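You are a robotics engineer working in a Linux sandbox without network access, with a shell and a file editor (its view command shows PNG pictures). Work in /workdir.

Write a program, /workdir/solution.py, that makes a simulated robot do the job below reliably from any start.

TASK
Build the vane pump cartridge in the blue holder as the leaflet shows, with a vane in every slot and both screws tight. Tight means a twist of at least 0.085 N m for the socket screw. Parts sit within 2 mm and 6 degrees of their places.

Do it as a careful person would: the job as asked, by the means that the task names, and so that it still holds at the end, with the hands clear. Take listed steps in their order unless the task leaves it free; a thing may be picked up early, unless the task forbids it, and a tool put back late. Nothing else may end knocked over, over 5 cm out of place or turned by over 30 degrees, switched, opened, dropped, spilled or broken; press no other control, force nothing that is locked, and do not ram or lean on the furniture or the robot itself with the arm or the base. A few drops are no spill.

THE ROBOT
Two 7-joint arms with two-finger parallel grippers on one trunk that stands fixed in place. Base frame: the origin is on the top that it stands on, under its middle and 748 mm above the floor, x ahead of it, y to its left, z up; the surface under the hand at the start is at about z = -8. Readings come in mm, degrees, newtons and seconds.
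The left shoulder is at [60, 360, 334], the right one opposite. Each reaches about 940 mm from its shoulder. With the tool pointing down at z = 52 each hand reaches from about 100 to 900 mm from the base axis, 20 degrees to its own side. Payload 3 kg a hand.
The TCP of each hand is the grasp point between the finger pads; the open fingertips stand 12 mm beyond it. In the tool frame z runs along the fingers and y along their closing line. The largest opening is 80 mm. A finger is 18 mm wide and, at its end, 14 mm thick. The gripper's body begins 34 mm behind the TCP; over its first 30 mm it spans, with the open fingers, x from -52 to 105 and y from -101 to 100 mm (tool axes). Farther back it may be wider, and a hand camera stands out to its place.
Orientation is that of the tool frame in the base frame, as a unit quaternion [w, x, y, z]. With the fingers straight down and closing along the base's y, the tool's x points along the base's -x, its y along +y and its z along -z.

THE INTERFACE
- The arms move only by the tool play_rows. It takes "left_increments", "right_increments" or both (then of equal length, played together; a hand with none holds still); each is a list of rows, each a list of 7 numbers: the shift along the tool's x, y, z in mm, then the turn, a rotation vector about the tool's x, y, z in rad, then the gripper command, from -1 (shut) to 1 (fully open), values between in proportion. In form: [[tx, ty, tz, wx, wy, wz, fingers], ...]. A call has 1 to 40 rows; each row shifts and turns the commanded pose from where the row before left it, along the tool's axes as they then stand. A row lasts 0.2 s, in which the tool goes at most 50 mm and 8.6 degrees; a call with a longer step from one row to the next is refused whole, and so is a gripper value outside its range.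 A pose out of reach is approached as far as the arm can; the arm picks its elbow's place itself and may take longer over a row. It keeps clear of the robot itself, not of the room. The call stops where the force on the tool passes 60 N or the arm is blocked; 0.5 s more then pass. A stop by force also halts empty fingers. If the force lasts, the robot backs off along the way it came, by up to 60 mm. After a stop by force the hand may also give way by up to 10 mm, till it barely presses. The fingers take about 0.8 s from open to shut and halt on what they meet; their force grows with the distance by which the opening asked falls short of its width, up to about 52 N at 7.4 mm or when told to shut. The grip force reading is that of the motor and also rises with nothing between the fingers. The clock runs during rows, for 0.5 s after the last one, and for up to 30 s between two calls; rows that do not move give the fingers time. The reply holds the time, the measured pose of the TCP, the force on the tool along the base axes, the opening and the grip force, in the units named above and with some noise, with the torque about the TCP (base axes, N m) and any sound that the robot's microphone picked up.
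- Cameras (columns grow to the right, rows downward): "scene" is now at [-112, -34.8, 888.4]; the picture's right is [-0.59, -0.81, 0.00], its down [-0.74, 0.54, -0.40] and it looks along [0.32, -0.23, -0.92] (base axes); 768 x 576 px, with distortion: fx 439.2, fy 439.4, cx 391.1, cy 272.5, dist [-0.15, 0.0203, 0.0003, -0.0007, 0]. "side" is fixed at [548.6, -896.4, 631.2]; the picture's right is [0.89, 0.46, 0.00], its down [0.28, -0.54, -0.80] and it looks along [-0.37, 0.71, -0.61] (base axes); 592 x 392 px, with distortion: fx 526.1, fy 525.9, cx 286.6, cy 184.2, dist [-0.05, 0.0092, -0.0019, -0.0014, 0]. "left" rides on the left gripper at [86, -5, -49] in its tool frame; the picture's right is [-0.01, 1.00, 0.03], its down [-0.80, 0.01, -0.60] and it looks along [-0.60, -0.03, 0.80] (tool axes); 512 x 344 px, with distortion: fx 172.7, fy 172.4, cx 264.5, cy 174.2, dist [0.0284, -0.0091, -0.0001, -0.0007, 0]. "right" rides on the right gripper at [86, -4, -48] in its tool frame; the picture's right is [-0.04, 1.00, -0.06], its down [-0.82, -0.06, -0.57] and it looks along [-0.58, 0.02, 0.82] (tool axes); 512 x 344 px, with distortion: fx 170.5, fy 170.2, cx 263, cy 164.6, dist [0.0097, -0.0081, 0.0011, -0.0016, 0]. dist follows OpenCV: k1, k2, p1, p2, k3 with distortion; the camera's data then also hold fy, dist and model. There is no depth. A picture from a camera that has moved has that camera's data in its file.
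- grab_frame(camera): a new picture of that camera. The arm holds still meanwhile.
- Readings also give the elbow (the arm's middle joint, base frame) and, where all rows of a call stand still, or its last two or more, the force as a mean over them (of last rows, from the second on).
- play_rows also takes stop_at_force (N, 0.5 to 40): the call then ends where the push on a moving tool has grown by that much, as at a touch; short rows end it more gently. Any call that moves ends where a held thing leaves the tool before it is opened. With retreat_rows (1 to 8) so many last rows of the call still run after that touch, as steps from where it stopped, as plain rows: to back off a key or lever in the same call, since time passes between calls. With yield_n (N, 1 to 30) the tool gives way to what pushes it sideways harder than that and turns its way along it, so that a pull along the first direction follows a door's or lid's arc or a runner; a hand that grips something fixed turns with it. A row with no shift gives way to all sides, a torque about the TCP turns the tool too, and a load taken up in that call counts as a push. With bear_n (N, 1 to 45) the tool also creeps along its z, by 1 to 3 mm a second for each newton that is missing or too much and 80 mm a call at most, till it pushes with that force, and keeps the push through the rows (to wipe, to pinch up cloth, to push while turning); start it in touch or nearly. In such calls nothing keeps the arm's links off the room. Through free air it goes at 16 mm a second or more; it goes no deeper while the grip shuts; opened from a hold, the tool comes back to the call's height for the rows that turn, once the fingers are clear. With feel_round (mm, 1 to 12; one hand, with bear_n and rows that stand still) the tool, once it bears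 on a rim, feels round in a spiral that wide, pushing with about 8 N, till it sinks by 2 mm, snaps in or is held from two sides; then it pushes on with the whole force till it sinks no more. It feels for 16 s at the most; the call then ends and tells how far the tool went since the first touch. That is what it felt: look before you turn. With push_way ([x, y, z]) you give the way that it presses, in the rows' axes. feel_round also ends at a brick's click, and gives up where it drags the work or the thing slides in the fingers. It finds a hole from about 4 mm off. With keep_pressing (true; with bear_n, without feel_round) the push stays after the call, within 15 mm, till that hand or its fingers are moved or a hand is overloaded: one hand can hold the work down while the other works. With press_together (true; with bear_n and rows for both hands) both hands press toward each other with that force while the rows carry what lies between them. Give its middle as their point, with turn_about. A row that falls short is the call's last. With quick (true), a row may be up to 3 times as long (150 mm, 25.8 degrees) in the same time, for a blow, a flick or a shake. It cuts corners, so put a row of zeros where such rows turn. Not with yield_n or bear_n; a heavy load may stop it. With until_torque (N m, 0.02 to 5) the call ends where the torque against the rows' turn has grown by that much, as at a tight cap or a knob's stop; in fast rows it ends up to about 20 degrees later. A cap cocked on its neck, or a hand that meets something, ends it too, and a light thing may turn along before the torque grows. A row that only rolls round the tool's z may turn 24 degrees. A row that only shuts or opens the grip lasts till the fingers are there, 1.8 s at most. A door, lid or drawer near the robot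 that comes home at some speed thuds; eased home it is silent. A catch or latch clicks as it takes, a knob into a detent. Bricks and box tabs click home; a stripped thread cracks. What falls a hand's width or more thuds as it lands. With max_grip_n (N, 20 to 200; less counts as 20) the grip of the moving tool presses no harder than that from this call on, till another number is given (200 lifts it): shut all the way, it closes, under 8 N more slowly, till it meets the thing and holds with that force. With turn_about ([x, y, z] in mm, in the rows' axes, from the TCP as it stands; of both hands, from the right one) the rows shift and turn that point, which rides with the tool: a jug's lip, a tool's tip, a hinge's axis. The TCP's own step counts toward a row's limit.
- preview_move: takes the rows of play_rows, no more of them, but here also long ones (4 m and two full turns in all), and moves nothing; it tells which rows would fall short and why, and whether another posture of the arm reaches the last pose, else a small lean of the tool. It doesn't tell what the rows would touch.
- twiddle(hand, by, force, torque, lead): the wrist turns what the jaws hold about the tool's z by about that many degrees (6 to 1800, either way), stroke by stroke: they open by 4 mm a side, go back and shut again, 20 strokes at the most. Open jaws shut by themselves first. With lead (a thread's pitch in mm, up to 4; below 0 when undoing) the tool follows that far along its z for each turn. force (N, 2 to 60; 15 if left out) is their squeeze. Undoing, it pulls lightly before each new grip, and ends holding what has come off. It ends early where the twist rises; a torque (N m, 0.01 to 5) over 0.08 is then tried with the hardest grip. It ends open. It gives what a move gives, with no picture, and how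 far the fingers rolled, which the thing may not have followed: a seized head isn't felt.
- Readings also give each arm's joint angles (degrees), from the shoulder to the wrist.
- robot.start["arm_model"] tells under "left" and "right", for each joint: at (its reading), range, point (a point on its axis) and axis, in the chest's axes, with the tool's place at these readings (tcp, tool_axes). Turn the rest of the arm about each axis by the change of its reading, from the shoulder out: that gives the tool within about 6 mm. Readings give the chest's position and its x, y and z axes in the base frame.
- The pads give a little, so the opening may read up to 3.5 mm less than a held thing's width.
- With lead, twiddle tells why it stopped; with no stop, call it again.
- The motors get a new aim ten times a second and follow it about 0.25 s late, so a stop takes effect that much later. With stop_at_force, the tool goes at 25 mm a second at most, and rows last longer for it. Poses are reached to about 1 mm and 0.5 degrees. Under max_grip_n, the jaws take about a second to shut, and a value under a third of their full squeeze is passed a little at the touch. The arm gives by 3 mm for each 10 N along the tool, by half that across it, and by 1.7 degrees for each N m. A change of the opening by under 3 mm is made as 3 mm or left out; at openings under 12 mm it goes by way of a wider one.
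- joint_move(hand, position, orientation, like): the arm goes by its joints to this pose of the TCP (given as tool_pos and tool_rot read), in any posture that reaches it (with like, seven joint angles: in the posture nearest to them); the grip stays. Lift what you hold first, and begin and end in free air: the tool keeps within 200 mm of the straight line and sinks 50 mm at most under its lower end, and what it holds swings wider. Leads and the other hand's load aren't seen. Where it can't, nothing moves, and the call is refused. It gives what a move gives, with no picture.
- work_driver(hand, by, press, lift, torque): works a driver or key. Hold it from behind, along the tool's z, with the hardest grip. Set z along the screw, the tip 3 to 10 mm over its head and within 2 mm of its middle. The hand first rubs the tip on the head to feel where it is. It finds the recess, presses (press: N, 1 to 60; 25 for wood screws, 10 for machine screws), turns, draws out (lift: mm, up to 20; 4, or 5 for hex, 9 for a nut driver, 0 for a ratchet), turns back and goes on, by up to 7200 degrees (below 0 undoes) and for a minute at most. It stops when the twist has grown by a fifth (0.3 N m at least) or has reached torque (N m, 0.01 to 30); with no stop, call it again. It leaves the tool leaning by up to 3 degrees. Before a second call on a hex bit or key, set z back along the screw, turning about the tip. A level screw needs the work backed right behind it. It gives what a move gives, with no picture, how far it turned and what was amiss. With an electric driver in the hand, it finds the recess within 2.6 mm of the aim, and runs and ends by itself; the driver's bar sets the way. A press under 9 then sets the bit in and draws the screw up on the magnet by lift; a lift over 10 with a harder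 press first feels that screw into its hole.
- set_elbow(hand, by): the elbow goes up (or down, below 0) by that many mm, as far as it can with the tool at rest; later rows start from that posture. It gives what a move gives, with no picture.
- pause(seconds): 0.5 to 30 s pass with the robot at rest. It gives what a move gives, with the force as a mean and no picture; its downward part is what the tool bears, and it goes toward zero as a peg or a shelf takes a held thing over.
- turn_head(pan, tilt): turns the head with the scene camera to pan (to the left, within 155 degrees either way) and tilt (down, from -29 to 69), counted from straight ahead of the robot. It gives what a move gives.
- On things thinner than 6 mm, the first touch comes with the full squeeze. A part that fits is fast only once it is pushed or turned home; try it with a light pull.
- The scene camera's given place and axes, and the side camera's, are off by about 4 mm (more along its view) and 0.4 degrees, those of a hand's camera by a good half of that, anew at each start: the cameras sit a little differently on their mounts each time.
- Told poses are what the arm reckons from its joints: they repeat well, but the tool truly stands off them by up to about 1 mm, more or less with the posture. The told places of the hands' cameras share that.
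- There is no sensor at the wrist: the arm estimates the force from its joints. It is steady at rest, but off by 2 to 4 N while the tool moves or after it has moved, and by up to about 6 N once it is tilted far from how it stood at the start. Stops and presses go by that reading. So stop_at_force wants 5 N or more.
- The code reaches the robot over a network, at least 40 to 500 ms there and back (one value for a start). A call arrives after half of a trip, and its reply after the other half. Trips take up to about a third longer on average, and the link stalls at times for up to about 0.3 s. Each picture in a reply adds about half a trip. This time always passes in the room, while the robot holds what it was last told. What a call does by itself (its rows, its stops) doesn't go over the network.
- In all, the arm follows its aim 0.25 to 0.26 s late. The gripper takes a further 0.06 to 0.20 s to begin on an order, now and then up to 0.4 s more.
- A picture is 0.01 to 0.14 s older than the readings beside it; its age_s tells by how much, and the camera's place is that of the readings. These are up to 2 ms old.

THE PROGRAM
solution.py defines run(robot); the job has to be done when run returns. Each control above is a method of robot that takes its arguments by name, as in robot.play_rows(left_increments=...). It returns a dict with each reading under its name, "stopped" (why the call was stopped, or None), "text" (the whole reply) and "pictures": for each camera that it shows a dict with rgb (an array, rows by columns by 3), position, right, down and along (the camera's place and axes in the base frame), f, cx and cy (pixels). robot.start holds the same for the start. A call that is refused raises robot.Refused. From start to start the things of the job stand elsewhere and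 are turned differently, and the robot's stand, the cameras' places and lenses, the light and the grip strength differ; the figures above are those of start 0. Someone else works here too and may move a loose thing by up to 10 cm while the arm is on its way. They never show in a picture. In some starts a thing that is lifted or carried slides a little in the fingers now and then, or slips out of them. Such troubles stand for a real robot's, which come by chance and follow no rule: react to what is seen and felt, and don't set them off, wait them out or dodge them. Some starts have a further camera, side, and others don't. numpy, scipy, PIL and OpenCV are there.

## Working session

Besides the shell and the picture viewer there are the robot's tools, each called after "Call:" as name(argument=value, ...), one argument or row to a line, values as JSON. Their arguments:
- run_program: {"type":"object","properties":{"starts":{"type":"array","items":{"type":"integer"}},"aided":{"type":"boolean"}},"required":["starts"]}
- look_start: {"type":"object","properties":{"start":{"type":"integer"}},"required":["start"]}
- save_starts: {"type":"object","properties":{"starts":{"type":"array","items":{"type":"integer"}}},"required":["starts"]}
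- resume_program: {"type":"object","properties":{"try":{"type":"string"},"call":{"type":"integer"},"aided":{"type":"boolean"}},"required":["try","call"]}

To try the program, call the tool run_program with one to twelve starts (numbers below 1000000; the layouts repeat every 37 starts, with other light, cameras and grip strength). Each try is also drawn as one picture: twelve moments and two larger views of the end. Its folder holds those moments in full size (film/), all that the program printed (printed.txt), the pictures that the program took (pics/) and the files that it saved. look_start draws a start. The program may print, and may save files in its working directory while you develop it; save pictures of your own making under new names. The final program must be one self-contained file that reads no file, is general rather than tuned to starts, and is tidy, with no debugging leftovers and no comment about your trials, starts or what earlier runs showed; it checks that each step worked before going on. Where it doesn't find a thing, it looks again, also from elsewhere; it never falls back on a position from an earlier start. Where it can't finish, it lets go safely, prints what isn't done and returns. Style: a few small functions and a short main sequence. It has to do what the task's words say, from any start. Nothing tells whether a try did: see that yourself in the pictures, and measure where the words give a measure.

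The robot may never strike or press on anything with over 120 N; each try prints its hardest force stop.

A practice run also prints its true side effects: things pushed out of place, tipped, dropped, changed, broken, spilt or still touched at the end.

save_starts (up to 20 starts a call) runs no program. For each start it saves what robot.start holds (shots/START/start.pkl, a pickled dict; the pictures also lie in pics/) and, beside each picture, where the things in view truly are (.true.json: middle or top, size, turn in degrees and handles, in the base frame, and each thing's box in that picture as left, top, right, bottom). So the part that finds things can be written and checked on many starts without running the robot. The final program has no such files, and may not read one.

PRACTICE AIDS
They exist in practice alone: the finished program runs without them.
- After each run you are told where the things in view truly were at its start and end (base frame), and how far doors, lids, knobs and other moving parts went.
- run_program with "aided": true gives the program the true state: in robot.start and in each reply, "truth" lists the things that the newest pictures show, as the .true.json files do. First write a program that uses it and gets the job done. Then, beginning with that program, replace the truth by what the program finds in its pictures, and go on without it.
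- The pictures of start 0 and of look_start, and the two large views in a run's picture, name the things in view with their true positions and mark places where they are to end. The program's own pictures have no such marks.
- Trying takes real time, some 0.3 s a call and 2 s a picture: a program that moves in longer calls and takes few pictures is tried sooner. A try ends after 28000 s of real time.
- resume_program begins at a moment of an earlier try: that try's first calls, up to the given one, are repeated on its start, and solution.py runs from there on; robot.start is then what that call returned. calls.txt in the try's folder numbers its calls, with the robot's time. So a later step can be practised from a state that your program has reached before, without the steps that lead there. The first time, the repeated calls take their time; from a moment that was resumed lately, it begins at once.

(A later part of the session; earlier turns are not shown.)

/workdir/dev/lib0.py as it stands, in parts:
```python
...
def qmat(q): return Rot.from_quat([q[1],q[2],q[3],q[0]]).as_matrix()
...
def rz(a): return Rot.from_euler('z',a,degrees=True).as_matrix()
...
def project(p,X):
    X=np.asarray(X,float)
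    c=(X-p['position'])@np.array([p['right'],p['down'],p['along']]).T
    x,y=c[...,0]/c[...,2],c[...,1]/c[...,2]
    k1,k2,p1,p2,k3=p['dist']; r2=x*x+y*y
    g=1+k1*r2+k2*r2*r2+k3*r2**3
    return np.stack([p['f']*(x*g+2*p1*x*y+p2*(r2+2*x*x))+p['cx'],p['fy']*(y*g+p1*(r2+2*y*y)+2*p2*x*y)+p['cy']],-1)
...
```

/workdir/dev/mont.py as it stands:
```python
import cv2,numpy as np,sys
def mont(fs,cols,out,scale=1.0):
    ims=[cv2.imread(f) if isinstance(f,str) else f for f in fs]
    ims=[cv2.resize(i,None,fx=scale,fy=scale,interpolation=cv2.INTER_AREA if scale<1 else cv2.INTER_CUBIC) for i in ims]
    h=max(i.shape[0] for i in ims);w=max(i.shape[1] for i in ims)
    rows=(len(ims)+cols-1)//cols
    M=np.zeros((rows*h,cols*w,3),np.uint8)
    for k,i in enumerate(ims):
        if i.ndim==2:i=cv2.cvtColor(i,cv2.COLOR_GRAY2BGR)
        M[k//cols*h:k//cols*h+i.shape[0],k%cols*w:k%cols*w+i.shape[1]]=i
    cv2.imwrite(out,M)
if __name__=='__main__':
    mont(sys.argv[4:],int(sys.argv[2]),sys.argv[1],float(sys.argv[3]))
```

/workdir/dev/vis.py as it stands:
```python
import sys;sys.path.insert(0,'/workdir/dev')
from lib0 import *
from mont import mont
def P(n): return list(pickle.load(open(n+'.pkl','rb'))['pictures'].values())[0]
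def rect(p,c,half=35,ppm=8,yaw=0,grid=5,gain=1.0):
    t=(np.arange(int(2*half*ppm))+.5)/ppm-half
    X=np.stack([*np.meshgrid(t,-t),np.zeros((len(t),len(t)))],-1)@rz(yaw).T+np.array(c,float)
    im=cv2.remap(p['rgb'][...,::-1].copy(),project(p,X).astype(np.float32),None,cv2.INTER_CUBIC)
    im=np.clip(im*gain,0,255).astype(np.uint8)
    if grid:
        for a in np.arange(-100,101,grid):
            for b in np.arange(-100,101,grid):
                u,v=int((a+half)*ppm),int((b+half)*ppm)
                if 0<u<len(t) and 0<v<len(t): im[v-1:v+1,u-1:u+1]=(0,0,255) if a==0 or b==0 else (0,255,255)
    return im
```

Call:
run_program(
  starts=[8],
)

```text
start 8: the program ran to its end; ended at 77 s after 52 calls; force stops 1, the hardest at 273 N; side effects: none; picture: runs/006_start8/film.png
truly, at the start (base frame, mm): notched port plate middle [381.0, 264.0, -2.0], turned -24.0 degrees; slotted rotor middle [420.0, 149.0, 2.0], turned -93.0 degrees; cam ring middle [287.0, 347.0, 3.0], turned -178.0 degrees; hubbed pressure plate middle [232.0, 146.0, 4.0], turned -5.0 degrees; vane middle [183.0, -76.0, 7.0], turned 179.0 degrees; vane middle [181.0, -112.0, 7.0], turned 176.0 degrees; vane middle [179.0, -147.0, 7.0], turned 176.0 degrees; vane middle [176.0, -183.0, 7.0], turned 176.0 degrees; vane middle [219.0, -78.0, 7.0], turned 176.0 degrees; vane middle [217.0, -114.0, 7.0], turned 176.0 degrees; vane middle [215.0, -150.0, 7.0], turned 176.0 degrees; vane middle [212.0, -186.0, 7.0], turned 176.0 degrees; dowel pin middle [310.0, -178.0, 19.0], turned 17.0 degrees; dowel pin middle [334.0, -202.0, 19.0], turned -97.0 degrees; socket screw middle [357.0, -227.0, 21.0], turned 114.0 degrees; socket screw middle [381.0, -251.0, 21.0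], turned -45.0 degrees
truly, at the end (base frame, mm): notched port plate middle [381.0, 264.0, -2.0], turned -24.0 degrees; slotted rotor middle [420.0, 149.0, 2.0], turned -93.0 degrees; cam ring middle [287.0, 347.0, 3.0], turned -178.0 degrees; hubbed pressure plate middle [217.0, 240.0, 4.0], turned -5.0 degrees; vane middle [183.0, -76.0, 7.0], turned 179.0 degrees; vane middle [181.0, -112.0, 7.0], turned 176.0 degrees; vane middle [179.0, -147.0, 7.0], turned 176.0 degrees; vane middle [176.0, -183.0, 7.0], turned 176.0 degrees; vane middle [219.0, -78.0, 7.0], turned 176.0 degrees; vane middle [217.0, -114.0, 7.0], turned 176.0 degrees; vane middle [215.0, -150.0, 7.0], turned 176.0 degrees; vane middle [212.0, -186.0, 7.0], turned 176.0 degrees; dowel pin middle [310.0, -178.0, 19.0], turned 17.0 degrees; dowel pin middle [334.0, -202.0, 19.0], turned -97.0 degrees; socket screw middle [357.0, -227.0, 21.0], turned 114.0 degrees; socket screw middle [381.0, -251.0, 21.0], turned -45.0 degrees
.2, -0.4, 1.3] [30.6, 23.2, 26.5, 137.8, -26.5, 23.3, 19.8] 37.5 []
right go [279.   31.7  65. ] err [ 0.   -0.36  0.4 ] [0.26 0.08 0.01] None [1.5, 0.9, 2.2] [29.3, 27.5, 30.5, 127.9, -16.5, 54.7, 12.6] 40.0 []
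right go [249.   66.3  65. ] err [-0.2 -0.2  0.4] [ 0.26 -0.02 -0.  ] None [1.2, -1.0, 0.5] [21.7, 24.3, 38.5, 141.1, -38.5, 24.1, -26.4] 43.4 []
right go [269.   31.7  65. ] err [0.9  0.24 0.7 ] [ 0.02  0.16 -0.15] None [1.1, 0.6, 1.9] [33.3, 24.4, 32.7, 133.9, -44.2, 51.0, -18.3] 45.8 []
right go [224.  23.  65.] err [ 0.5  0.4 -0.2] [-0.11  0.11  0.11] None [1.9, 0.9, 0.4] [11.0, 22.0, 47.1, 148.9, -46.0, 22.3, -80.4] 49.2 []
right go [264.  23.  65.] err [0.1 0.3 0.4] [0.22 0.04 0.05] None [-1.3, 0.3, 0.3] [30.5, 18.1, 30.9, 145.6, -82.4, 30.6, -43.5] 51.6 []
right go [274.  23. 100.] err [0.2 0.2 0. ] [ 0.23  0.11 -0.46] None [-0.6, -0.1, 0.4] [30.7, 10.5, 27.7, 148.9, -12.6, 22.2, 70.1] 57.4 []
right go [274.  73.  30.] err [  1.7 -17.9  29.3] [0.11 0.23 0.  ] stopped in row 3 (right hand): the force on the tool passed its limit at 273 N (the readings are from after the stop); the commanded pose is now the measured one [1.0, 0.6, 0.9] [37.0, 21.1, 21.8, 141.9, -22.2, 19.9, 78.5] 58.7 []
right go [274.  73.  30.] err [  1.2 -19.8  29.3] [0.   0.32 0.  ] None [0.0, 1.2, 1.5] [19.3, 25.2, 37.2, 140.6, -38.9, 23.9, 0.2] 62.9 []
right go [274.  73.   5.] err [  1.3 -19.9  29.2] [0.   0.32 0.  ] None [1.1, 0.6, 2.2] [23.3, 29.0, 32.2, 139.0, -43.7, 21.7, 3.8] 68.7 []
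clock: 68.7
left_tool_pos: [329.7, 330.6, 620.1]
left_tool_rot: [0.0, 0.0, 1.0, 0.0]
left_force: [0.1, -1.0, -0.5]
left_wrist_torque: [0.11, 0.03, 0.15]
left_width: 80.2
left_gripper_force: 0.0
left_joint angles: [16.4, -42.8, -4.9, 113.2, -3.6, 109.4, 11.5]
left_elbow: [-86.2, 410.0, 622.1]
right_tool_pos: [275.3, 53.1, 34.2]
right_tool_rot: [0.002, 0.707, -0.707, -0.002]
right_force: [1.1, 0.6, 2.2]
right_wrist_torque: [-0.02, 0.29, 0.25]
right_width: 0.0
right_gripper_force: 44.2
right_joint angles: [23.3, 29.0, 32.2, 139.0, -43.7, 21.7, 3.8]
right_elbow: [240.1, -234.8, 576.0]
right joints allow a turn about the tool's z of: [190.0, -230.0]
chest position: [0.1, -0.1, 334.1]
chest axes: [[1.0, 0.0, 0.0], [0.0, 1.0, 0.0], [0.0, 0.0, 1.0]]
head pan, tilt: [0.1, 68.7]
stops so far: 1, the hardest at 273 N
[275.5  52.9  34.3] [1.0, 0.6, 2.1]
[275.4  52.9  34.3] [1.0, 0.5, 2.0]
[275.4  52.9  34.3] [1.1, 0.5, 2.2]
[275.4  53.   35.2] [0.9, 0.9, 1.2]
[275.5  52.8 125.3] [-0.2, 0.5, -1.2]
```

```bash
cd /workdir; head -34 runs/006_start8/printed.txt | cut -c1-900
```

```text
left go [498.1 152.9 353.9] err [-0.6  0.   0.6] [ 0.   -0.11  0.  ] None [1.1, -0.6, -1.8] [20.3, -12.0, 4.8, 128.7, 1.1, 63.2, 24.4] 1.3 []
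left go [330. 330. 620.] err [0.  0.6 0.1] [-0.11 -0.23  0.  ] None [0.2, -1.1, 0.2] [16.4, -42.8, -5.0, 113.3, -3.5, 109.2, 11.6] 3.9 []
right go [ 330. -330.  620.] err [-0.8 -0.4 -0.2] [ 0.   -0.23 -0.11] None [0.1, -0.5, 1.0] [2.4, -42.7, 1.9, 113.5, 1.4, 108.9, 4.2] 6.2 []
[]
right go [274.  23. 200.] err [-0.2  0.1  0.3] [-0.14 -0.21  0.26] None [1.4, -1.2, 2.6] [23.5, -7.9, 38.0, 147.8, 7.4, 38.6, -4.7] 12.5 []
{'stopped': None, 'text': 'right hand would fall short: row 2, 3 (row 2: joint 4 at its end (1 is at the shoulder); short by 119.0 mm and 0.0 degrees; another posture of the arm reaches the last pose)', 'right hand would fall short': 'row 2, 3 (row 2: joint 4 at its end (1 is at the shoulder); short by 119.0 mm and 0.0 degrees; another posture of the arm reaches the last pose)', 'pictures': {}}
right hand would fall short: row 2 (row 2: the arm would meet the robot's body; short by 0.0 mm and 8.0 degrees; another posture of the arm reaches the last pose)
right hand would fall short: row 2 (row 2: the arm would meet the robot's body; short by 20.0 mm and 0.0 degrees; no clear posture reaches the last pose from here; it does with the tool turned by [-8.0, 29.0, 0.0] degrees about the base axes)
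every row is in reach
right go [274.  23.  80.] err [-0.1  0.3  0.7] [-0.04 -0.16  0.1 ] None [1.0, 0.7, 1.9] [26.0, 15.1, 30.8, 147.8, -23.0, 20.6, 17.4] 15.0 []
right go [274.  23.  80.] err [-0.1  0.1  0.7] [ 0.02 -0.26  0.1 ] None [1.0, 0.5, 1.8] [26.0, 15.1, 30.8, 147.9, -22.9, 20.4, 17.4] 16.4 []
right go [274.  23.  80.] err [-0.1  0.1  0.7] [ 0.02 -0.26  0.1 ] None [1.1, 0.7, 1.9] [26.0, 15.1, 30.8, 147.9, -22.9, 20.4, 17.4] 17.8 []
right go [274.  23.  80.] err [-0.1  0.1  0.7] [ 0.02 -0.26  0.1 ] None [1.1, 0.4, 1.9] [26.0, 15.1, 30.8, 147.9, -22.9, 20.4, 17.4] 19.1 []
right go [274.2  23.   80. ] err [0.9 0.1 0.5] [ 0.02 -0.26  0.1 ] None [1.2, 0.1, 2.4] [25.9, 15.2, 30.7, 147.8, -22.9, 20.5, 17.3] 20.1 []
right go [274.4  23.   80. ] err [0.6 0.1 0.5] [ 0.02 -0.26  0.1 ] None [1.2, 0.0, 2.5] [25.9, 15.2, 30.7, 147.8, -23.0, 20.5, 17.3] 21.1 []
right go [274.6  23.   80. ] err [0.4 0.1 0.5] [ 0.02 -0.26  0.1 ] None [1.1, 0.1, 2.4] [25.9, 15.2, 30.7, 147.8, -23.0, 20.5, 17.3] 22.1 []
right go [274.4  23.   80. ] err [0.6 0.1 0.5] [ 0.02 -0.26  0.1 ] None [1.2, 0.2, 2.5] [25.9, 15.2, 30.7, 147.8, -23.0, 20.5, 17.3] 23.1 []
right go [274.2  23.   80. ] err [0.8 0.1 0.5] [ 0.02 -0.26  0.1 ] None [0.9, 0.3, 2.7] [25.9, 15.2, 30.7, 147.8, -23.0, 20.5, 17.3] 24.0 []
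right go [274.  23.  80.] err [-0.3  0.2  0.3] [ 0.02 -0.26  0.  ] None [0.9, -0.1, 2.3] [26.0, 15.1, 30.7, 147.9, -23.0, 20.4, 17.4] 25.0 []
right go [274.   23.   80.3] err [-0.2  0.2  0.1] [ 0.02 -0.26  0.1 ] None [1.0, -0.1, 2.4] [26.0, 15.1, 30.7, 147.9, -23.0, 20.4, 17.4] 26.0 []
right go [274.   23.   80.6] err [-0.2  0.2 -0.2] [ 0.02 -0.26  0.1 ] None [1.0, 0.0, 2.2] [26.0, 15.1, 30.7, 147.9, -23.0, 20.4, 17.4] 27.0 []
right go [274.   23.   75.6] err [-0.2  0.2  0.3] [ 0.06 -0.1   0.  ] None [-0.2, -0.1, 2.3] [26.6, 16.0, 29.8, 147.7, -24.1, 19.9, 18.3] 28.0 []
right go [274.   23.   70.6] err [0.  0.4 0.1] [ 0.02 -0.26  0.1 ] None [1.0, -0.1, 2.1] [27.5, 16.9, 28.7, 147.4, -25.5, 19.3, 19.3] 28.9 []
right go [324.  23.  65.] err [0.3 0.2 0.5] [0.   0.11 0.11] None [-0.3, 0.5, 1.4] [36.9, 18.8, 15.9, 142.9, -15.0, 19.7, 66.0] 31.7 []
right go [284.  23.  65.] err [0.1 0.7 0.2] [-0.05 -0.04 -0.22] None [0.4, 0.2, 0.4] [19.4, 23.8, 33.2, 137.2, 10.8, 38.7, 42.9] 34.1 []
right go [299.   66.3  65. ] err [-0.6  0.3  0.5] [ 0.06 -0.1   0.  ] None [0.2, -0.4, 1.3] [30.6, 23.2, 26.5, 137.8, -26.5, 23.3, 19.8] 37.5 []
right go [279.   31.7  65. ] err [ 0.   -0.36  0.4 ] [0.26 0.08 0.01] None [1.5, 0.9, 2.2] [29.3, 27.5, 30.5, 127.9, -16.5, 54.7, 12.6] 40.0 []
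right go [249.   66.3  65. ] err [-0.2 -0.2  0.4] [ 0.26 -0.02 -0.  ] None [1.2, -1.0, 0.5] [21.7, 24.3, 38.5, 141.1, -38.5, 24.1, -26.4] 43.4 []
right go [269.   31.7  65. ] err [0.9  0.24 0.7 ] [ 0.02  0.16 -0.15] None [1.1, 0.6, 1.9] [33.3, 24.4, 32.7, 133.9, -44.2, 51.0, -18.3] 45.8 []
right go [224.  23.  65.] err [ 0.5  0.4 -0.2] [-0.11  0.11  0.11] None [1.9, 0.9, 0.4] [11.0, 22.0, 47.1, 148.9, -46.0, 22.3, -80.4] 49.2 []
right go [264.  23.  65.] err [0.1 0.3 0.4] [0.22 0.04 0.05] None [-1.3, 0.3, 0.3] [30.5, 18.1, 30.9, 145.6, -82.4, 30.6, -43.5] 51.6 []
right go [274.  23. 100.] err [0.2 0.2 0. ] [ 0.23  0.11 -0.46] None [-0.6, -0.1, 0.4] [30.7, 10.5, 27.7, 148.9, -12.6, 22.2, 70.1] 57.4 []
right go [274.  73.  30.] err [  1.7 -17.9  29.3] [0.11 0.23 0.  ] stopped in row 3 (right hand): the force on the tool passed its limit at 273 N (the readings are from after the stop); the commanded pose is now the measured one [1.0, 0.6, 0.9] [37.0, 21.1, 21.8, 141.9, -22.2, 19.9, 78.5] 58.7 []
right go [274.  73.  30.] err [  1.2 -19.8  29.3] [0.   0.32 0.  ] None [0.0, 1.2, 1.5] [19.3, 25.2, 37.2, 140.6, -38.9, 23.9, 0.2] 62.9 []
```

```bash
cd /workdir
cat > dev/efit.py <<'E'
# parametric multi-view edge fit, for measuring geometry
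import sys;sys.path.insert(0,'/workdir/dev')
from vis import *
from scipy import ndimage as ndi
from scipy.optimize import least_squares
def V(n):
    r=pickle.load(open(n+'.pkl','rb'));h,p=list(r['pictures'].items())[0]
    p=dict(p);p['tp']=np.array(r[h+'_tool_pos']);p['tR']=qmat(r[h+'_tool_rot']);p['w']=r[h+'_width']
    f=p['rgb'].astype(np.float32);f=f/np.median(f[:230].reshape(-1,3),0)
    p['ch']=dict(blue=f[...,2]-f[...,0],bronze=f[...,0]-f[...,2],light=f.mean(2),dark=-f.mean(2),any=f.mean(2))
    return p
def fix(p,c):
    q=dict(p);q['position']=p['position']+p['tR']@c[:3]
    M=Rot.from_rotvec(p['tR']@np.radians(c[3:6])).as_matrix()
    for k in('right','down','along'):q[k]=M@p[k]
    return q
def circle(r,c=(0,0),n=24,ry=None):
    a=np.arange(n)*2*np.pi/n;ry=r if ry is None else ry
    N=np.c_[ry*np.cos(a),r*np.sin(a)]
    return np.c_[c[0]+r*np.cos(a),c[1]+ry*np.sin(a)],N/np.linalg.norm(N,axis=1)[:,None]
def line(a,b,n=8,m=.1):
    a=np.array(a,float);b=np.array(b,float);t=np.linspace(m,1-m,n)[:,None];d=(b-a)/np.linalg.norm(b-a)
    return a+(b-a)*t,np.tile([d[1],-d[0]],(n,1))
def cat(*o): return np.vstack([a for a,b in o]),np.vstack([b for a,b in o])
def box(w,h,c=(0,0),n=12,m=.08):
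    k=np.array([[-1,-1],[1,-1],[1,1],[-1,1]])*[w/2,h/2]+c
    return cat(*[line(k[i],k[(i+1)%4],n,m) for i in range(4)])
def turn(o,a): M=rz(a)[:2,:2];return o[0]@M.T,o[1]@M.T
def place(q,o,z,pose):
    """z: number or (foot,top) for a silhouette"""
    M=rz(pose[3]);X=np.c_[o[0],np.zeros(len(o[0]))]@M.T+pose[:3];N=np.c_[o[1],np.zeros(len(X))]@M.T
    face=((q['position']-X)*N).sum(1)>0
    X[:,2]+=np.where(face,z[0],z[1]) if isinstance(z,tuple) else z
    uv=project(q,X);t=project(q,X+np.cross([0,0,.1],N))-uv;n=np.c_[t[:,1],-t[:,0]];n/=np.linalg.norm(n,axis=1)[:,None]
    n*=np.sign(((project(q,X+.1*N)-uv)*n).sum(1))[:,None]
    return uv,n
def search(img,uv,n,reach,anyp):
    t=np.arange(-reach-2,reach+2.01,.25)
    tang=np.c_[-n[:,1],n[:,0]]
    S=uv[:,None,None]+t[None,:,None,None]*n[:,None,None]+np.array([-.7,0,.7])[None,None,:,None]*tang[:,None,None]
    prof=ndi.map_coordinates(img,[S[...,1],S[...,0]],order=1,mode='nearest').mean(2)
    g=-ndi.gaussian_filter1d(prof,2,axis=1,order=1,mode='nearest')*4
    if anyp:g=abs(g)
    pk=(g[:,1:-1]>=g[:,:-2])&(g[:,1:-1]>g[:,2:])&(abs(t[1:-1])<=reach)
    sc=np.where(pk,g[:,1:-1]*np.exp(-.5*(t[1:-1]/reach)**2),0);i=sc.argmax(1)+1;r=np.arange(len(uv))
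    a,b,c=g[r,i-1],g[r,i],g[r,i+1]
    off=t[i]+.25*np.clip(.5*(a-c)/(a-2*b+c-1e-9),-1,1)
    ok=(sc.max(1)>0)&(uv[:,0]>3)&(uv[:,1]>3)&(uv[:,0]<508)&(uv[:,1]<300)
    return off,np.where(ok,b/(abs(b)+.04),0)
def efit(views,model,x0,free,reaches=(10,6,3,2,1.5),show=None,prior=None,quiet=False):
    """model(d,i)->(cam6,pose,[(outline,z,channel)])"""
    d=dict(x0)
    def geo(d):
        out=[]
        for i,p in enumerate(views):
            c,pose,es=model(d,i);q=fix(p,np.array(c))
            out+=[(i,ch,*place(q,o,z,np.array(pose))) for o,z,ch in es]
        return out
    for reach in reaches:
        G=geo(d);T=[];W=[];N=[]
        for i,ch,uv,n in G:
            off,w=search(views[i]['ch'][ch],uv,n,reach,ch=='any');T.append(uv+n*off[:,None]);W.append(w);N.append(n)
        Ts=T;Ws=W;T=np.vstack(T);W=np.concatenate(W);N=np.vstack(N)
        def res(x):
            e={**d,**dict(zip(free,x))}
            return np.r_[W*((np.vstack([g[2] for g in geo(e)])-T)*N).sum(1),.02*(x-[x0[k] for k in free])]
        s=least_squares(res,[d[k] for k in free],loss='cauchy',f_scale=reach/6,diff_step=None)
        d.update(zip(free,s.x))
    if not quiet:print(' '.join(f'{k}={d[k]:.2f}' for k in free),'| med res',np.median(abs(s.fun[:len(W)][W>.3]/W[W>.3])).round(3),'n',(W>.3).sum(),len(W))
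    if show:
        ims=[];G=geo(d)
        for i,p in enumerate(views):
            U=np.vstack([g[2] for g in G if g[0]==i]);c=(U.max(0)+U.min(0))/2;k=440/((U.max(0)-U.min(0)).max()+16)
            A=np.array([[k,0,220-k*c[0]],[0,k,220-k*c[1]]]);im=cv2.warpAffine(p['rgb'][...,::-1].copy(),A,(440,440),flags=cv2.INTER_CUBIC)
            im=np.clip(im*1.4,0,255).astype(np.uint8)
            for u in U:cv2.circle(im,tuple(np.round((u*k+A[:,2])*16).astype(int)),14,(0,0,255),-1,cv2.LINE_AA,4)
            ims.append(im)
        mont(ims,4,show)
    return d
CAM=['cx','cy','cz','ra','rb','rc'];POSE=['x','y','z','a']
def cam(d):return [d[k] for k in CAM]
def pose(d):return [d[k] for k in POSE]
E
cat > dev/t1.py <<'E'
from efit import *
def model(d,i): return cam(d),pose(d),[(box(d['w'],d['h'],n=30),(-d['t'],0.),'blue')]
x0=dict(zip(CAM,[0]*6),x=272,y=24,z=1,a=-90,w=124,h=96,t=10)
F=POSE+['w','h','t']
a=[V(f'/workdir/runs/006_start8/cal{k}') for k in range(8)]
b=[V(f'/workdir/runs/005_start8/hold{k}') for k in range(6)]
c=[V(f'/workdir/runs/005_start8/holdL{k}') for k in range(6)]
C5=[k for k in CAM if k!='cz']
d=efit(a,model,x0,CAM+F,show='/workdir/out/m.png')
efit(a[::2],model,x0,C5+F);efit(b,model,x0,C5+F);e=efit(c,model,x0,C5+F)
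for v in a+b: efit([v],model,d,POSE,reaches=(3,1.5))
for v in c: efit([v],model,e,POSE,reaches=(3,1.5))
E
cd dev; time python3 t1.py
```

```text
Traceback (most recent call last):
  File "/workdir/dev/t1.py", line 5, in <module>
    a=[V(f'/workdir/runs/006_start8/cal{k}') for k in range(8)]
       ~^^^^^^^^^^^^^^^^^^^^^^^^^^^^^^^^^^^^
  File "/workdir/dev/efit.py", line 8, in V
    p=dict(p);p['tp']=np.array(r[h+'_tool_pos']);p['tR']=qmat(r[h+'_tool_rot']);p['w']=r[h+'_width']
                               ~^^^^^^^^^^^^^^^
KeyError: 'right_tool_pos'

real	0m0.536s
user	0m0.489s
sys	0m0.113s
```

View /workdir/out/m.png

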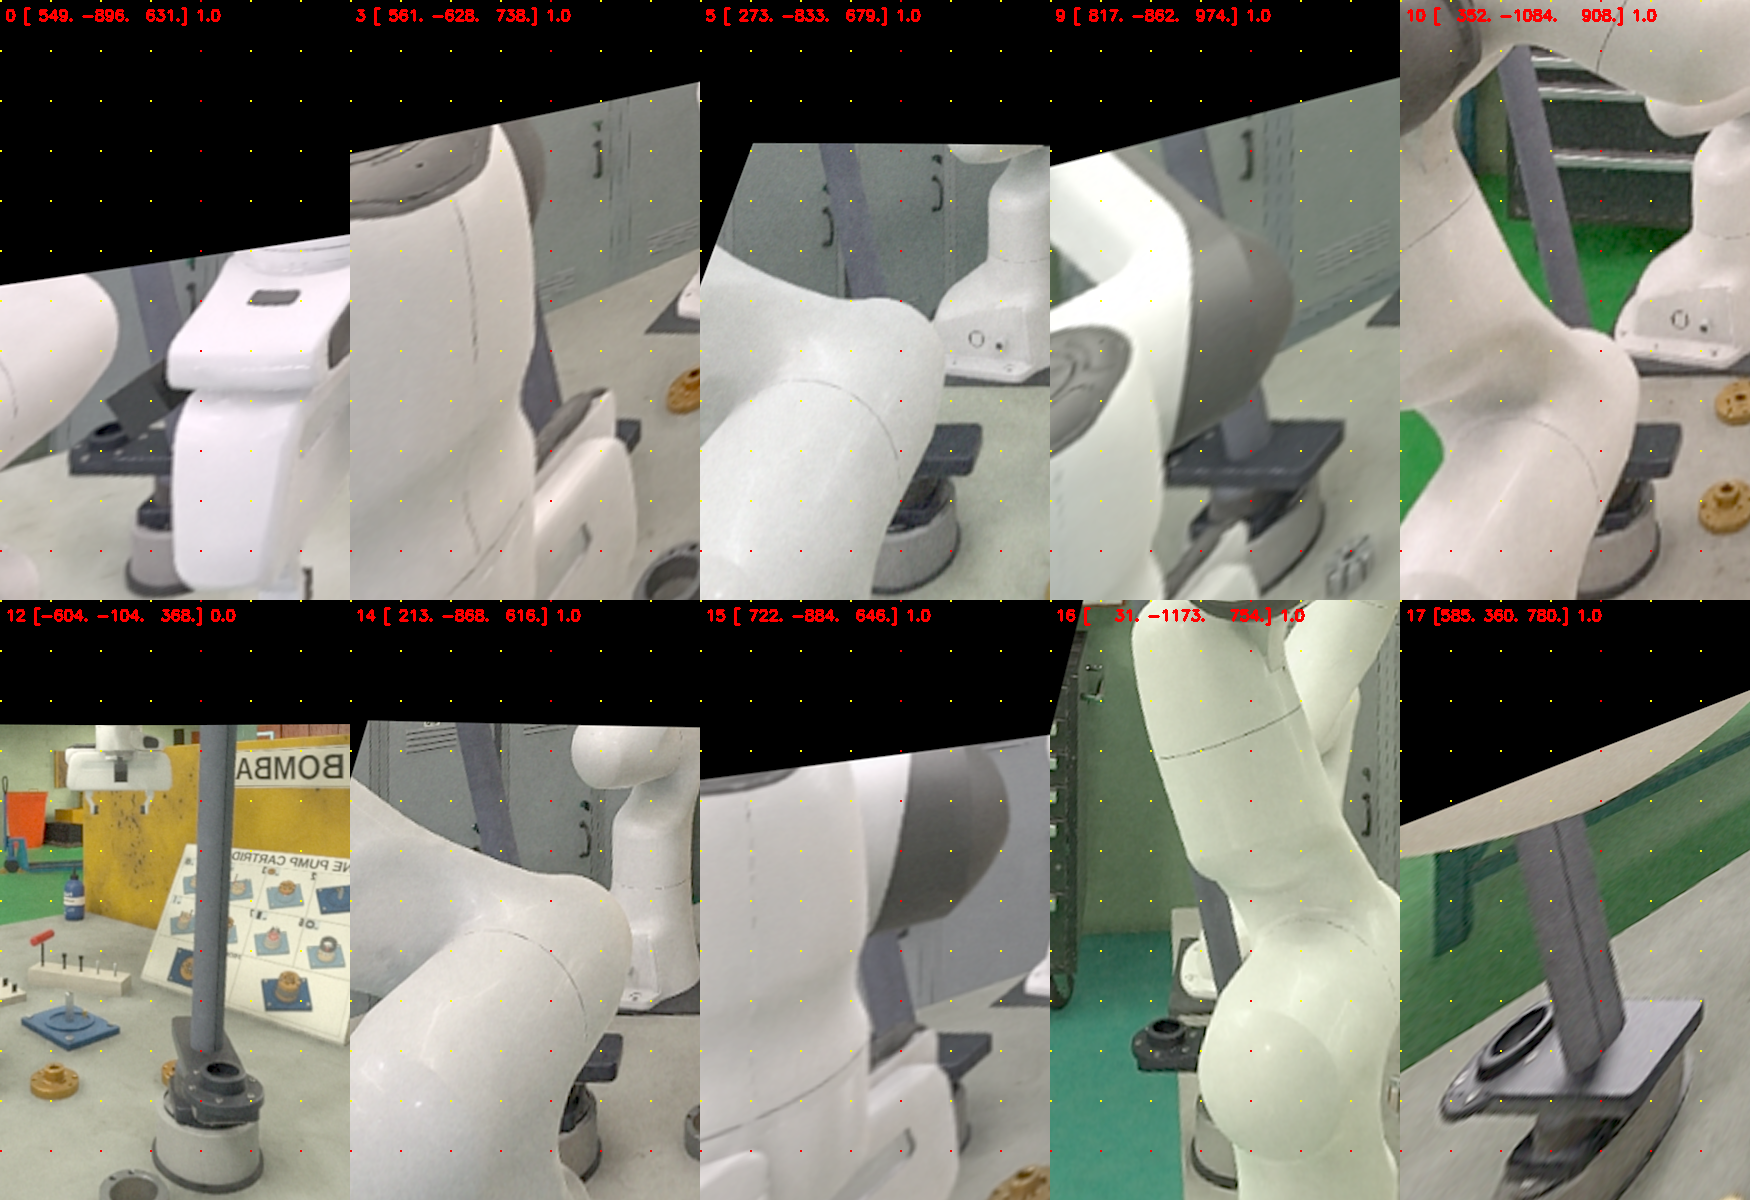

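```bash
cd /workdir/dev; python3 - <<'E'
import re
s=open('efit.py').read()
s=s.replace("p['tp']=np.array(r[h+'_tool_pos']);p['tR']=qmat(r[h+'_tool_rot']);p['w']=r[h+'_width']",
"""st=pickle.load(open('/workdir/shots/%s/start.pkl'%n.split('_start')[1].split('/')[0],'rb'));p0=st['pictures'][h]
    C=lambda p:np.array([p['right'],p['down'],p['along']]).T
    R0=np.array(st['arm_model'][h]['tool_axes']).T
    p['tR']=Rot.from_matrix(C(p)@C(p0).T@R0).as_matrix();p['tp']=p['position']-p['tR']@R0.T@(p0['position']-st[h+'_tool_pos'])""")
open('efit.py','w').write(s)
from efit import *
print({k:v for k,v in pickle.load(open('/workdir/runs/006_start8/cal0.pkl','rb')).items() if k!='pictures'})
for k in range(8): print(V(f'/workdir/runs/006_start8/cal{k}')['tp'].round(2))
st=pickle.load(open('/workdir/shots/8/start.pkl','rb'));print(st['arm_model']['right']['tool_axes'],st['right_tool_rot'])
E
time python3 t1.py
```

```text
{'stopped': None, 'text': 'taken', 'taken': ''}
[324.15  23.64  65.36]
[284.16  23.51  65.24]
[298.55  66.57  65.43]
[278.81  31.31  65.41]
[248.84  65.6   65.39]
[269.53  31.64  65.64]
[224.77  23.17  64.96]
[264.28  22.98  65.21]
[[-1.0, -0.0011, -0.0005], [-0.0011, 1.0, 0.0004], [0.0005, 0.0004, -1.0]] [0.0, -0.001, 1.0, 0.0]
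cx=-2.50 cy=-1.65 cz=0.74 ra=0.24 rb=-0.33 rc=0.17 x=271.22 y=21.86 z=0.04 a=-90.66 w=124.59 h=96.46 t=10.00 | med res 0.125 n 899 960
cx=-6.42 cy=-1.54 ra=0.36 rb=-0.42 rc=-0.96 x=271.63 y=22.03 z=14.66 a=-89.53 w=109.75 h=84.95 t=10.00 | med res 0.113 n 422 480
cx=-3.07 cy=-2.14 ra=0.05 rb=-0.27 rc=0.19 x=271.39 y=21.94 z=2.05 a=-90.76 w=122.97 h=95.23 t=8.14 | med res 0.135 n 655 720
cx=-5.13 cy=0.60 ra=-0.14 rb=-0.26 rc=-0.30 x=271.31 y=21.09 z=5.98 a=-90.56 w=123.17 h=95.30 t=3.88 | med res 0.232 n 674 720
x=271.17 y=22.00 z=-0.06 a=-90.69 | med res 0.051 n 109 120
x=271.26 y=21.54 z=-0.03 a=-90.61 | med res 0.093 n 117 120
x=271.39 y=21.89 z=-0.14 a=-90.66 | med res 0.098 n 94 120
x=271.12 y=21.87 z=0.01 a=-90.69 | med res 0.075 n 120 120
x=271.29 y=21.82 z=0.05 a=-90.71 | med res 0.077 n 99 120
x=271.09 y=21.85 z=-0.05 a=-90.62 | med res 0.087 n 120 120
x=271.19 y=21.85 z=0.13 a=-90.68 | med res 0.077 n 120 120
x=271.24 y=21.84 z=0.16 a=-90.59 | med res 0.092 n 120 120
x=272.33 y=22.02 z=0.00 a=-90.79 | med res 0.15 n 117 120
x=271.35 y=21.94 z=-0.18 a=-90.72 | med res 0.07 n 117 120
x=271.59 y=23.04 z=-0.17 a=-90.78 | med res 0.175 n 117 120
x=271.34 y=21.81 z=-0.18 a=-90.65 | med res 0.075 n 91 120
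x=271.17 y=22.33 z=-0.08 a=-90.60 | med res 0.108 n 118 120
x=271.08 y=21.86 z=-0.28 a=-90.74 | med res 0.082 n 95 120
x=271.41 y=21.06 z=6.19 a=-90.59 | med res 0.259 n 119 120
x=271.31 y=21.19 z=5.80 a=-90.52 | med res 0.172 n 103 120
x=271.24 y=21.07 z=6.11 a=-90.63 | med res 0.193 n 117 120
x=271.36 y=21.09 z=6.10 a=-90.61 | med res 0.165 n 104 120
x=269.87 y=21.06 z=5.97 a=-90.51 | med res 0.333 n 117 120
x=271.33 y=21.12 z=6.00 a=-90.51 | med res 0.143 n 120 120
real	0m4.461s
user	0m5.467s
sys	0m0.112s
```

```bash
cd /workdir/dev; cat > t2.py <<'E'
from efit import *
def model(d,i): return cam(d),pose(d),[(box(d['w'],d['h'],n=30),(-d['t'],0.),'blue')]
x0=dict(zip(CAM,[0]*6),x=272,y=24,z=1,a=-90,w=124,h=96,t=8)
F=POSE+['w','h','t']
a=[V(f'/workdir/runs/006_start8/cal{k}') for k in range(8)]
b=[V(f'/workdir/runs/005_start8/hold{k}') for k in range(6)]
d=efit(a+b,model,x0,CAM+F)
pickle.dump(d,open('cal8R.pkl','wb'))
def m2(d,i): return cam(d),pose(d),[(box(d['w'],d['h'],n=10),0.,'blue'),(box(d['w'],d['h'],n=10),-d['t'],'blue'),(circle(d['ri'],n=40),d['zr'],'any'),(circle(d['ro'],n=40),d['zr'],'any'),(box(d['s'],d['s'],n=3),d['zs'],'bronze'),(circle(d['rp'],(0,d['yp']),n=10),(3.,d['zp']),'bronze')]
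d.update(ri=31,ro=38,zr=3,s=9,zs=40,rp=3,yp=29,zp=9)
d=efit(a+b,m2,d,'ri ro zr s zs rp yp zp'.split(),reaches=(3,2,1.5,1.5))
efit([a[0],a[3],a[6],a[4],b[0],b[2],b[4],b[3]],m2,d,['ro'],reaches=(1.5,),show='/workdir/out/m.png')
E
python3 t2.py
```

```text
cx=-3.00 cy=-1.64 cz=0.18 ra=0.24 rb=-0.24 rc=0.18 x=271.29 y=21.91 z=1.62 a=-90.69 w=123.35 h=95.47 t=7.64 | med res 0.147 n 1555 1680
ri=31.49 ro=37.59 zr=5.75 s=9.49 zs=43.44 rp=2.81 yp=29.35 zp=10.07 | med res 0.249 n 1914 2548
ro=37.67 | med res 0.257 n 1090 1456
```

View /workdir/out/m.png

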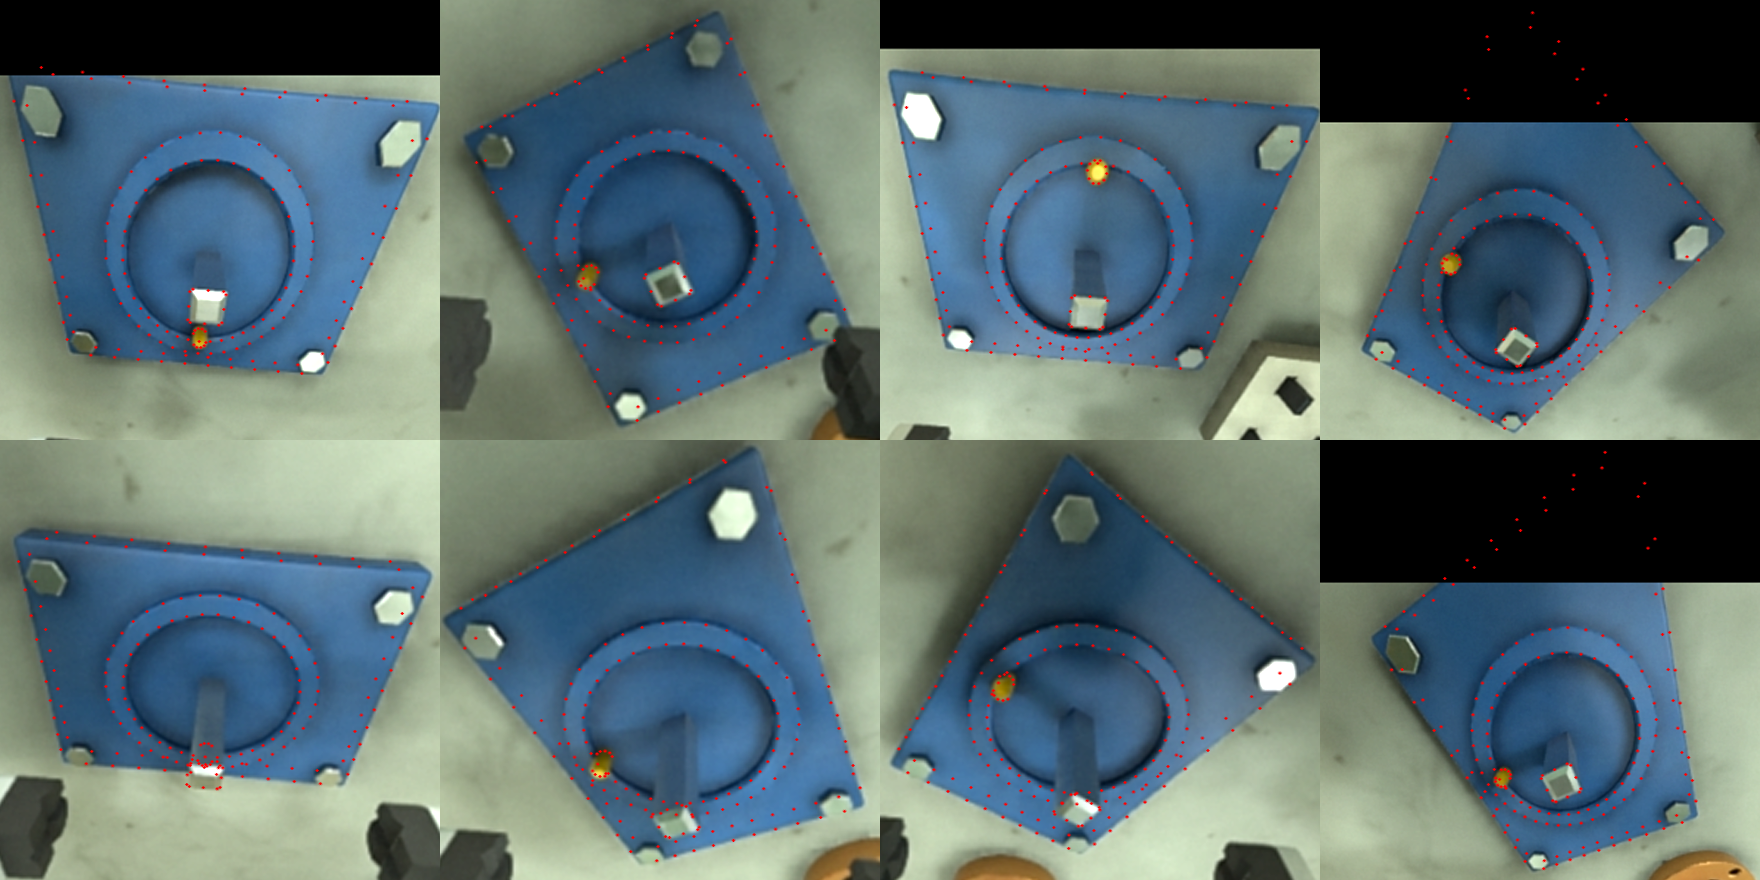

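```bash
cd /workdir/dev; cat > t3.py <<'E'
from efit import *
def hm(d,i): return cam(d),pose(d),[(box(124,96,n=30),(1.,9.),'blue'),(circle(d['ri'],n=40),d['zr'],'dark'),(circle(d['ro'],n=40),d['zr'],'light'),(box(d['s'],d['s'],n=3),d['zs'],'bronze')]
x0=dict(zip(CAM,[0]*6),x=272,y=22,z=-9,a=-90,ri=31.5,ro=37.7,zr=15.5,s=9.5,zs=53.5)
R='/workdir/runs/005_start8/'
a=[V(f'/workdir/runs/006_start8/cal{k}') for k in range(8)]
b=[V(R+f'hold{k}') for k in range(6)]
d=efit(a+b,lambda d,i:(*hm(d,i)[:2],hm(d,i)[2][:1]),x0,CAM+POSE)
d=efit(a+b,hm,d,CAM+POSE+'ri ro zr s zs'.split(),reaches=(2,1.5,1.5))
c=[V(R+f'holdL{k}') for k in range(6)]
e=efit(c,lambda d,i:(*hm(d,i)[:2],hm(d,i)[2][:1]),d,CAM+['x','y','a'])
e=efit(c,hm,e,CAM+['x','y','a'],reaches=(2,1.5,1.5))
pickle.dump((d,e),open('cal8.pkl','wb'))
def pol(r,a):return r*np.cos(np.radians(a)),r*np.sin(np.radians(a))
def holes(d):return [(cat(circle(d['rs'],pol(d['Rs'],0),16),circle(d['rs'],pol(d['Rs'],180),16),circle(d['rd'],pol(d['Rd'],d['ad']),16),circle(d['rd'],pol(d['Rd2'],d['ad2']),16)),d['zh'],'dark')]
H=dict(rs=3.2,Rs=25,rd=2.8,Rd=25,Rd2=25,ad=43,ad2=223)
def sub(nm):return [V(R+f'{nm}{k}') for k in range(4)]
def two(nm,m,x0,free):
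    f=efit(sub(nm),m,x0,['x','y','a'],reaches=(4,2),quiet=True)
    efit(sub(nm),m,f,['x','y','a']+free,reaches=(3,2,1.5,1.5),show=f'/workdir/out/{nm}.png')
two('port',lambda d,i:(cam(d),pose(d),holes(d)+[(circle(d['R'],n=60),(1.,d['zt']),'bronze'),(circle(d['rb_']),d['zh'],'dark')]),dict(d,**H,x=381,y=264,a=-24,zh=13,R=30,zt=13,rb_=7),[*H,'zh','R','zt','rb_'])
two('hub',lambda d,i:(cam(d),pose(d),holes(d)+[(circle(d['R'],n=60),(1.,d['zt']),'bronze'),(circle(d['rb_']),d['zb'],'dark'),(circle(d['rh']),d['zb'],'any')]),dict(d,**H,x=232,y=146,a=-5,zh=11,R=30,zt=11,rb_=7,zb=25,rh=12),[*H,'zh','R','zt','rb_','zb','rh'])
two('cam',lambda d,i:(cam(d),pose(d),holes(d)+[(circle(d['R'],n=60),d['zt'],'any'),(circle(d['ea'],n=50,ry=d['eb']),d['ze'],'dark')]),dict(d,**H,x=287,y=347,a=-178,zh=23,R=30,zt=23.5,ze=23,ea=19.2,eb=22.2),[*H,'zh','R','zt','ze','ea','eb'])
def slot(d):return cat(line((d['r0'],-d['sw']/2),(18,-d['sw']/2),5),line((18,d['sw']/2),(d['r0'],d['sw']/2),5),line((d['r0'],d['sw']/2),(d['r0'],-d['sw']/2),2,.3))
two('rot',lambda d,i:(cam(d),pose(d),[(cat(*[turn(slot(d),22.5+45*k) for k in range(8)]),d['zt'],'dark'),(box(d['sq'],d['sq'],n=5,m=.15),d['zq'],'dark'),(circle(d['R'],n=24),23.5,'any')]),dict(d,x=420,y=149,a=-93,zt=23,zq=23,sq=9.6,R=18.5,r0=8.5,sw=3.6),['zt','zq','sq','R','r0','sw'])
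mont([f'/workdir/out/{n}.png' for n in ('port','hub','cam','rot')],1,'/workdir/out/m.png',.9)
E
python3 t3.py
```

```text
cx=-2.77 cy=-1.60 cz=0.25 ra=0.26 rb=-0.25 rc=0.17 x=271.29 y=21.89 z=-8.05 a=-90.68 | med res 0.156 n 1549 1680
cx=-2.82 cy=-1.89 cz=0.25 ra=0.16 rb=-0.23 rc=0.14 x=271.29 y=21.88 z=-8.07 a=-90.65 ri=31.65 ro=37.75 zr=14.78 s=9.57 zs=52.64 | med res 0.195 n 2668 2968
cx=-4.95 cy=0.46 cz=4.27 ra=-0.22 rb=-0.21 rc=-0.26 x=271.30 y=21.08 a=-90.60 | med res 0.253 n 665 720
cx=-4.91 cy=0.24 cz=4.24 ra=-0.31 rb=-0.22 rc=-0.26 x=271.31 y=21.12 a=-90.59 | med res 0.284 n 1097 1272
x=380.80 y=264.78 a=-23.90 rs=3.10 Rs=24.57 rd=2.57 Rd=25.32 Rd2=25.22 ad=42.89 ad2=223.41 zh=12.04 R=29.95 zt=12.34 rb_=6.98 | med res 0.278 n 563 592
x=232.21 y=145.81 a=-4.46 rs=3.30 Rs=24.91 rd=2.71 Rd=25.18 Rd2=25.65 ad=43.17 ad2=222.76 zh=9.74 R=29.83 zt=10.17 rb_=6.92 zb=23.99 rh=11.98 | med res 0.279 n 657 688
x=286.71 y=347.37 a=-177.53 rs=3.00 Rs=24.68 rd=2.61 Rd=25.58 Rd2=25.33 ad=43.08 ad2=222.77 zh=22.19 R=30.03 zt=22.19 ze=21.95 ea=19.50 eb=22.29 | med res 0.307 n 667 696
x=419.53 y=148.72 a=-93.13 zt=22.19 zq=22.00 sq=9.55 R=18.04 r0=8.31 sw=3.86 | med res 0.403 n 536 560
```

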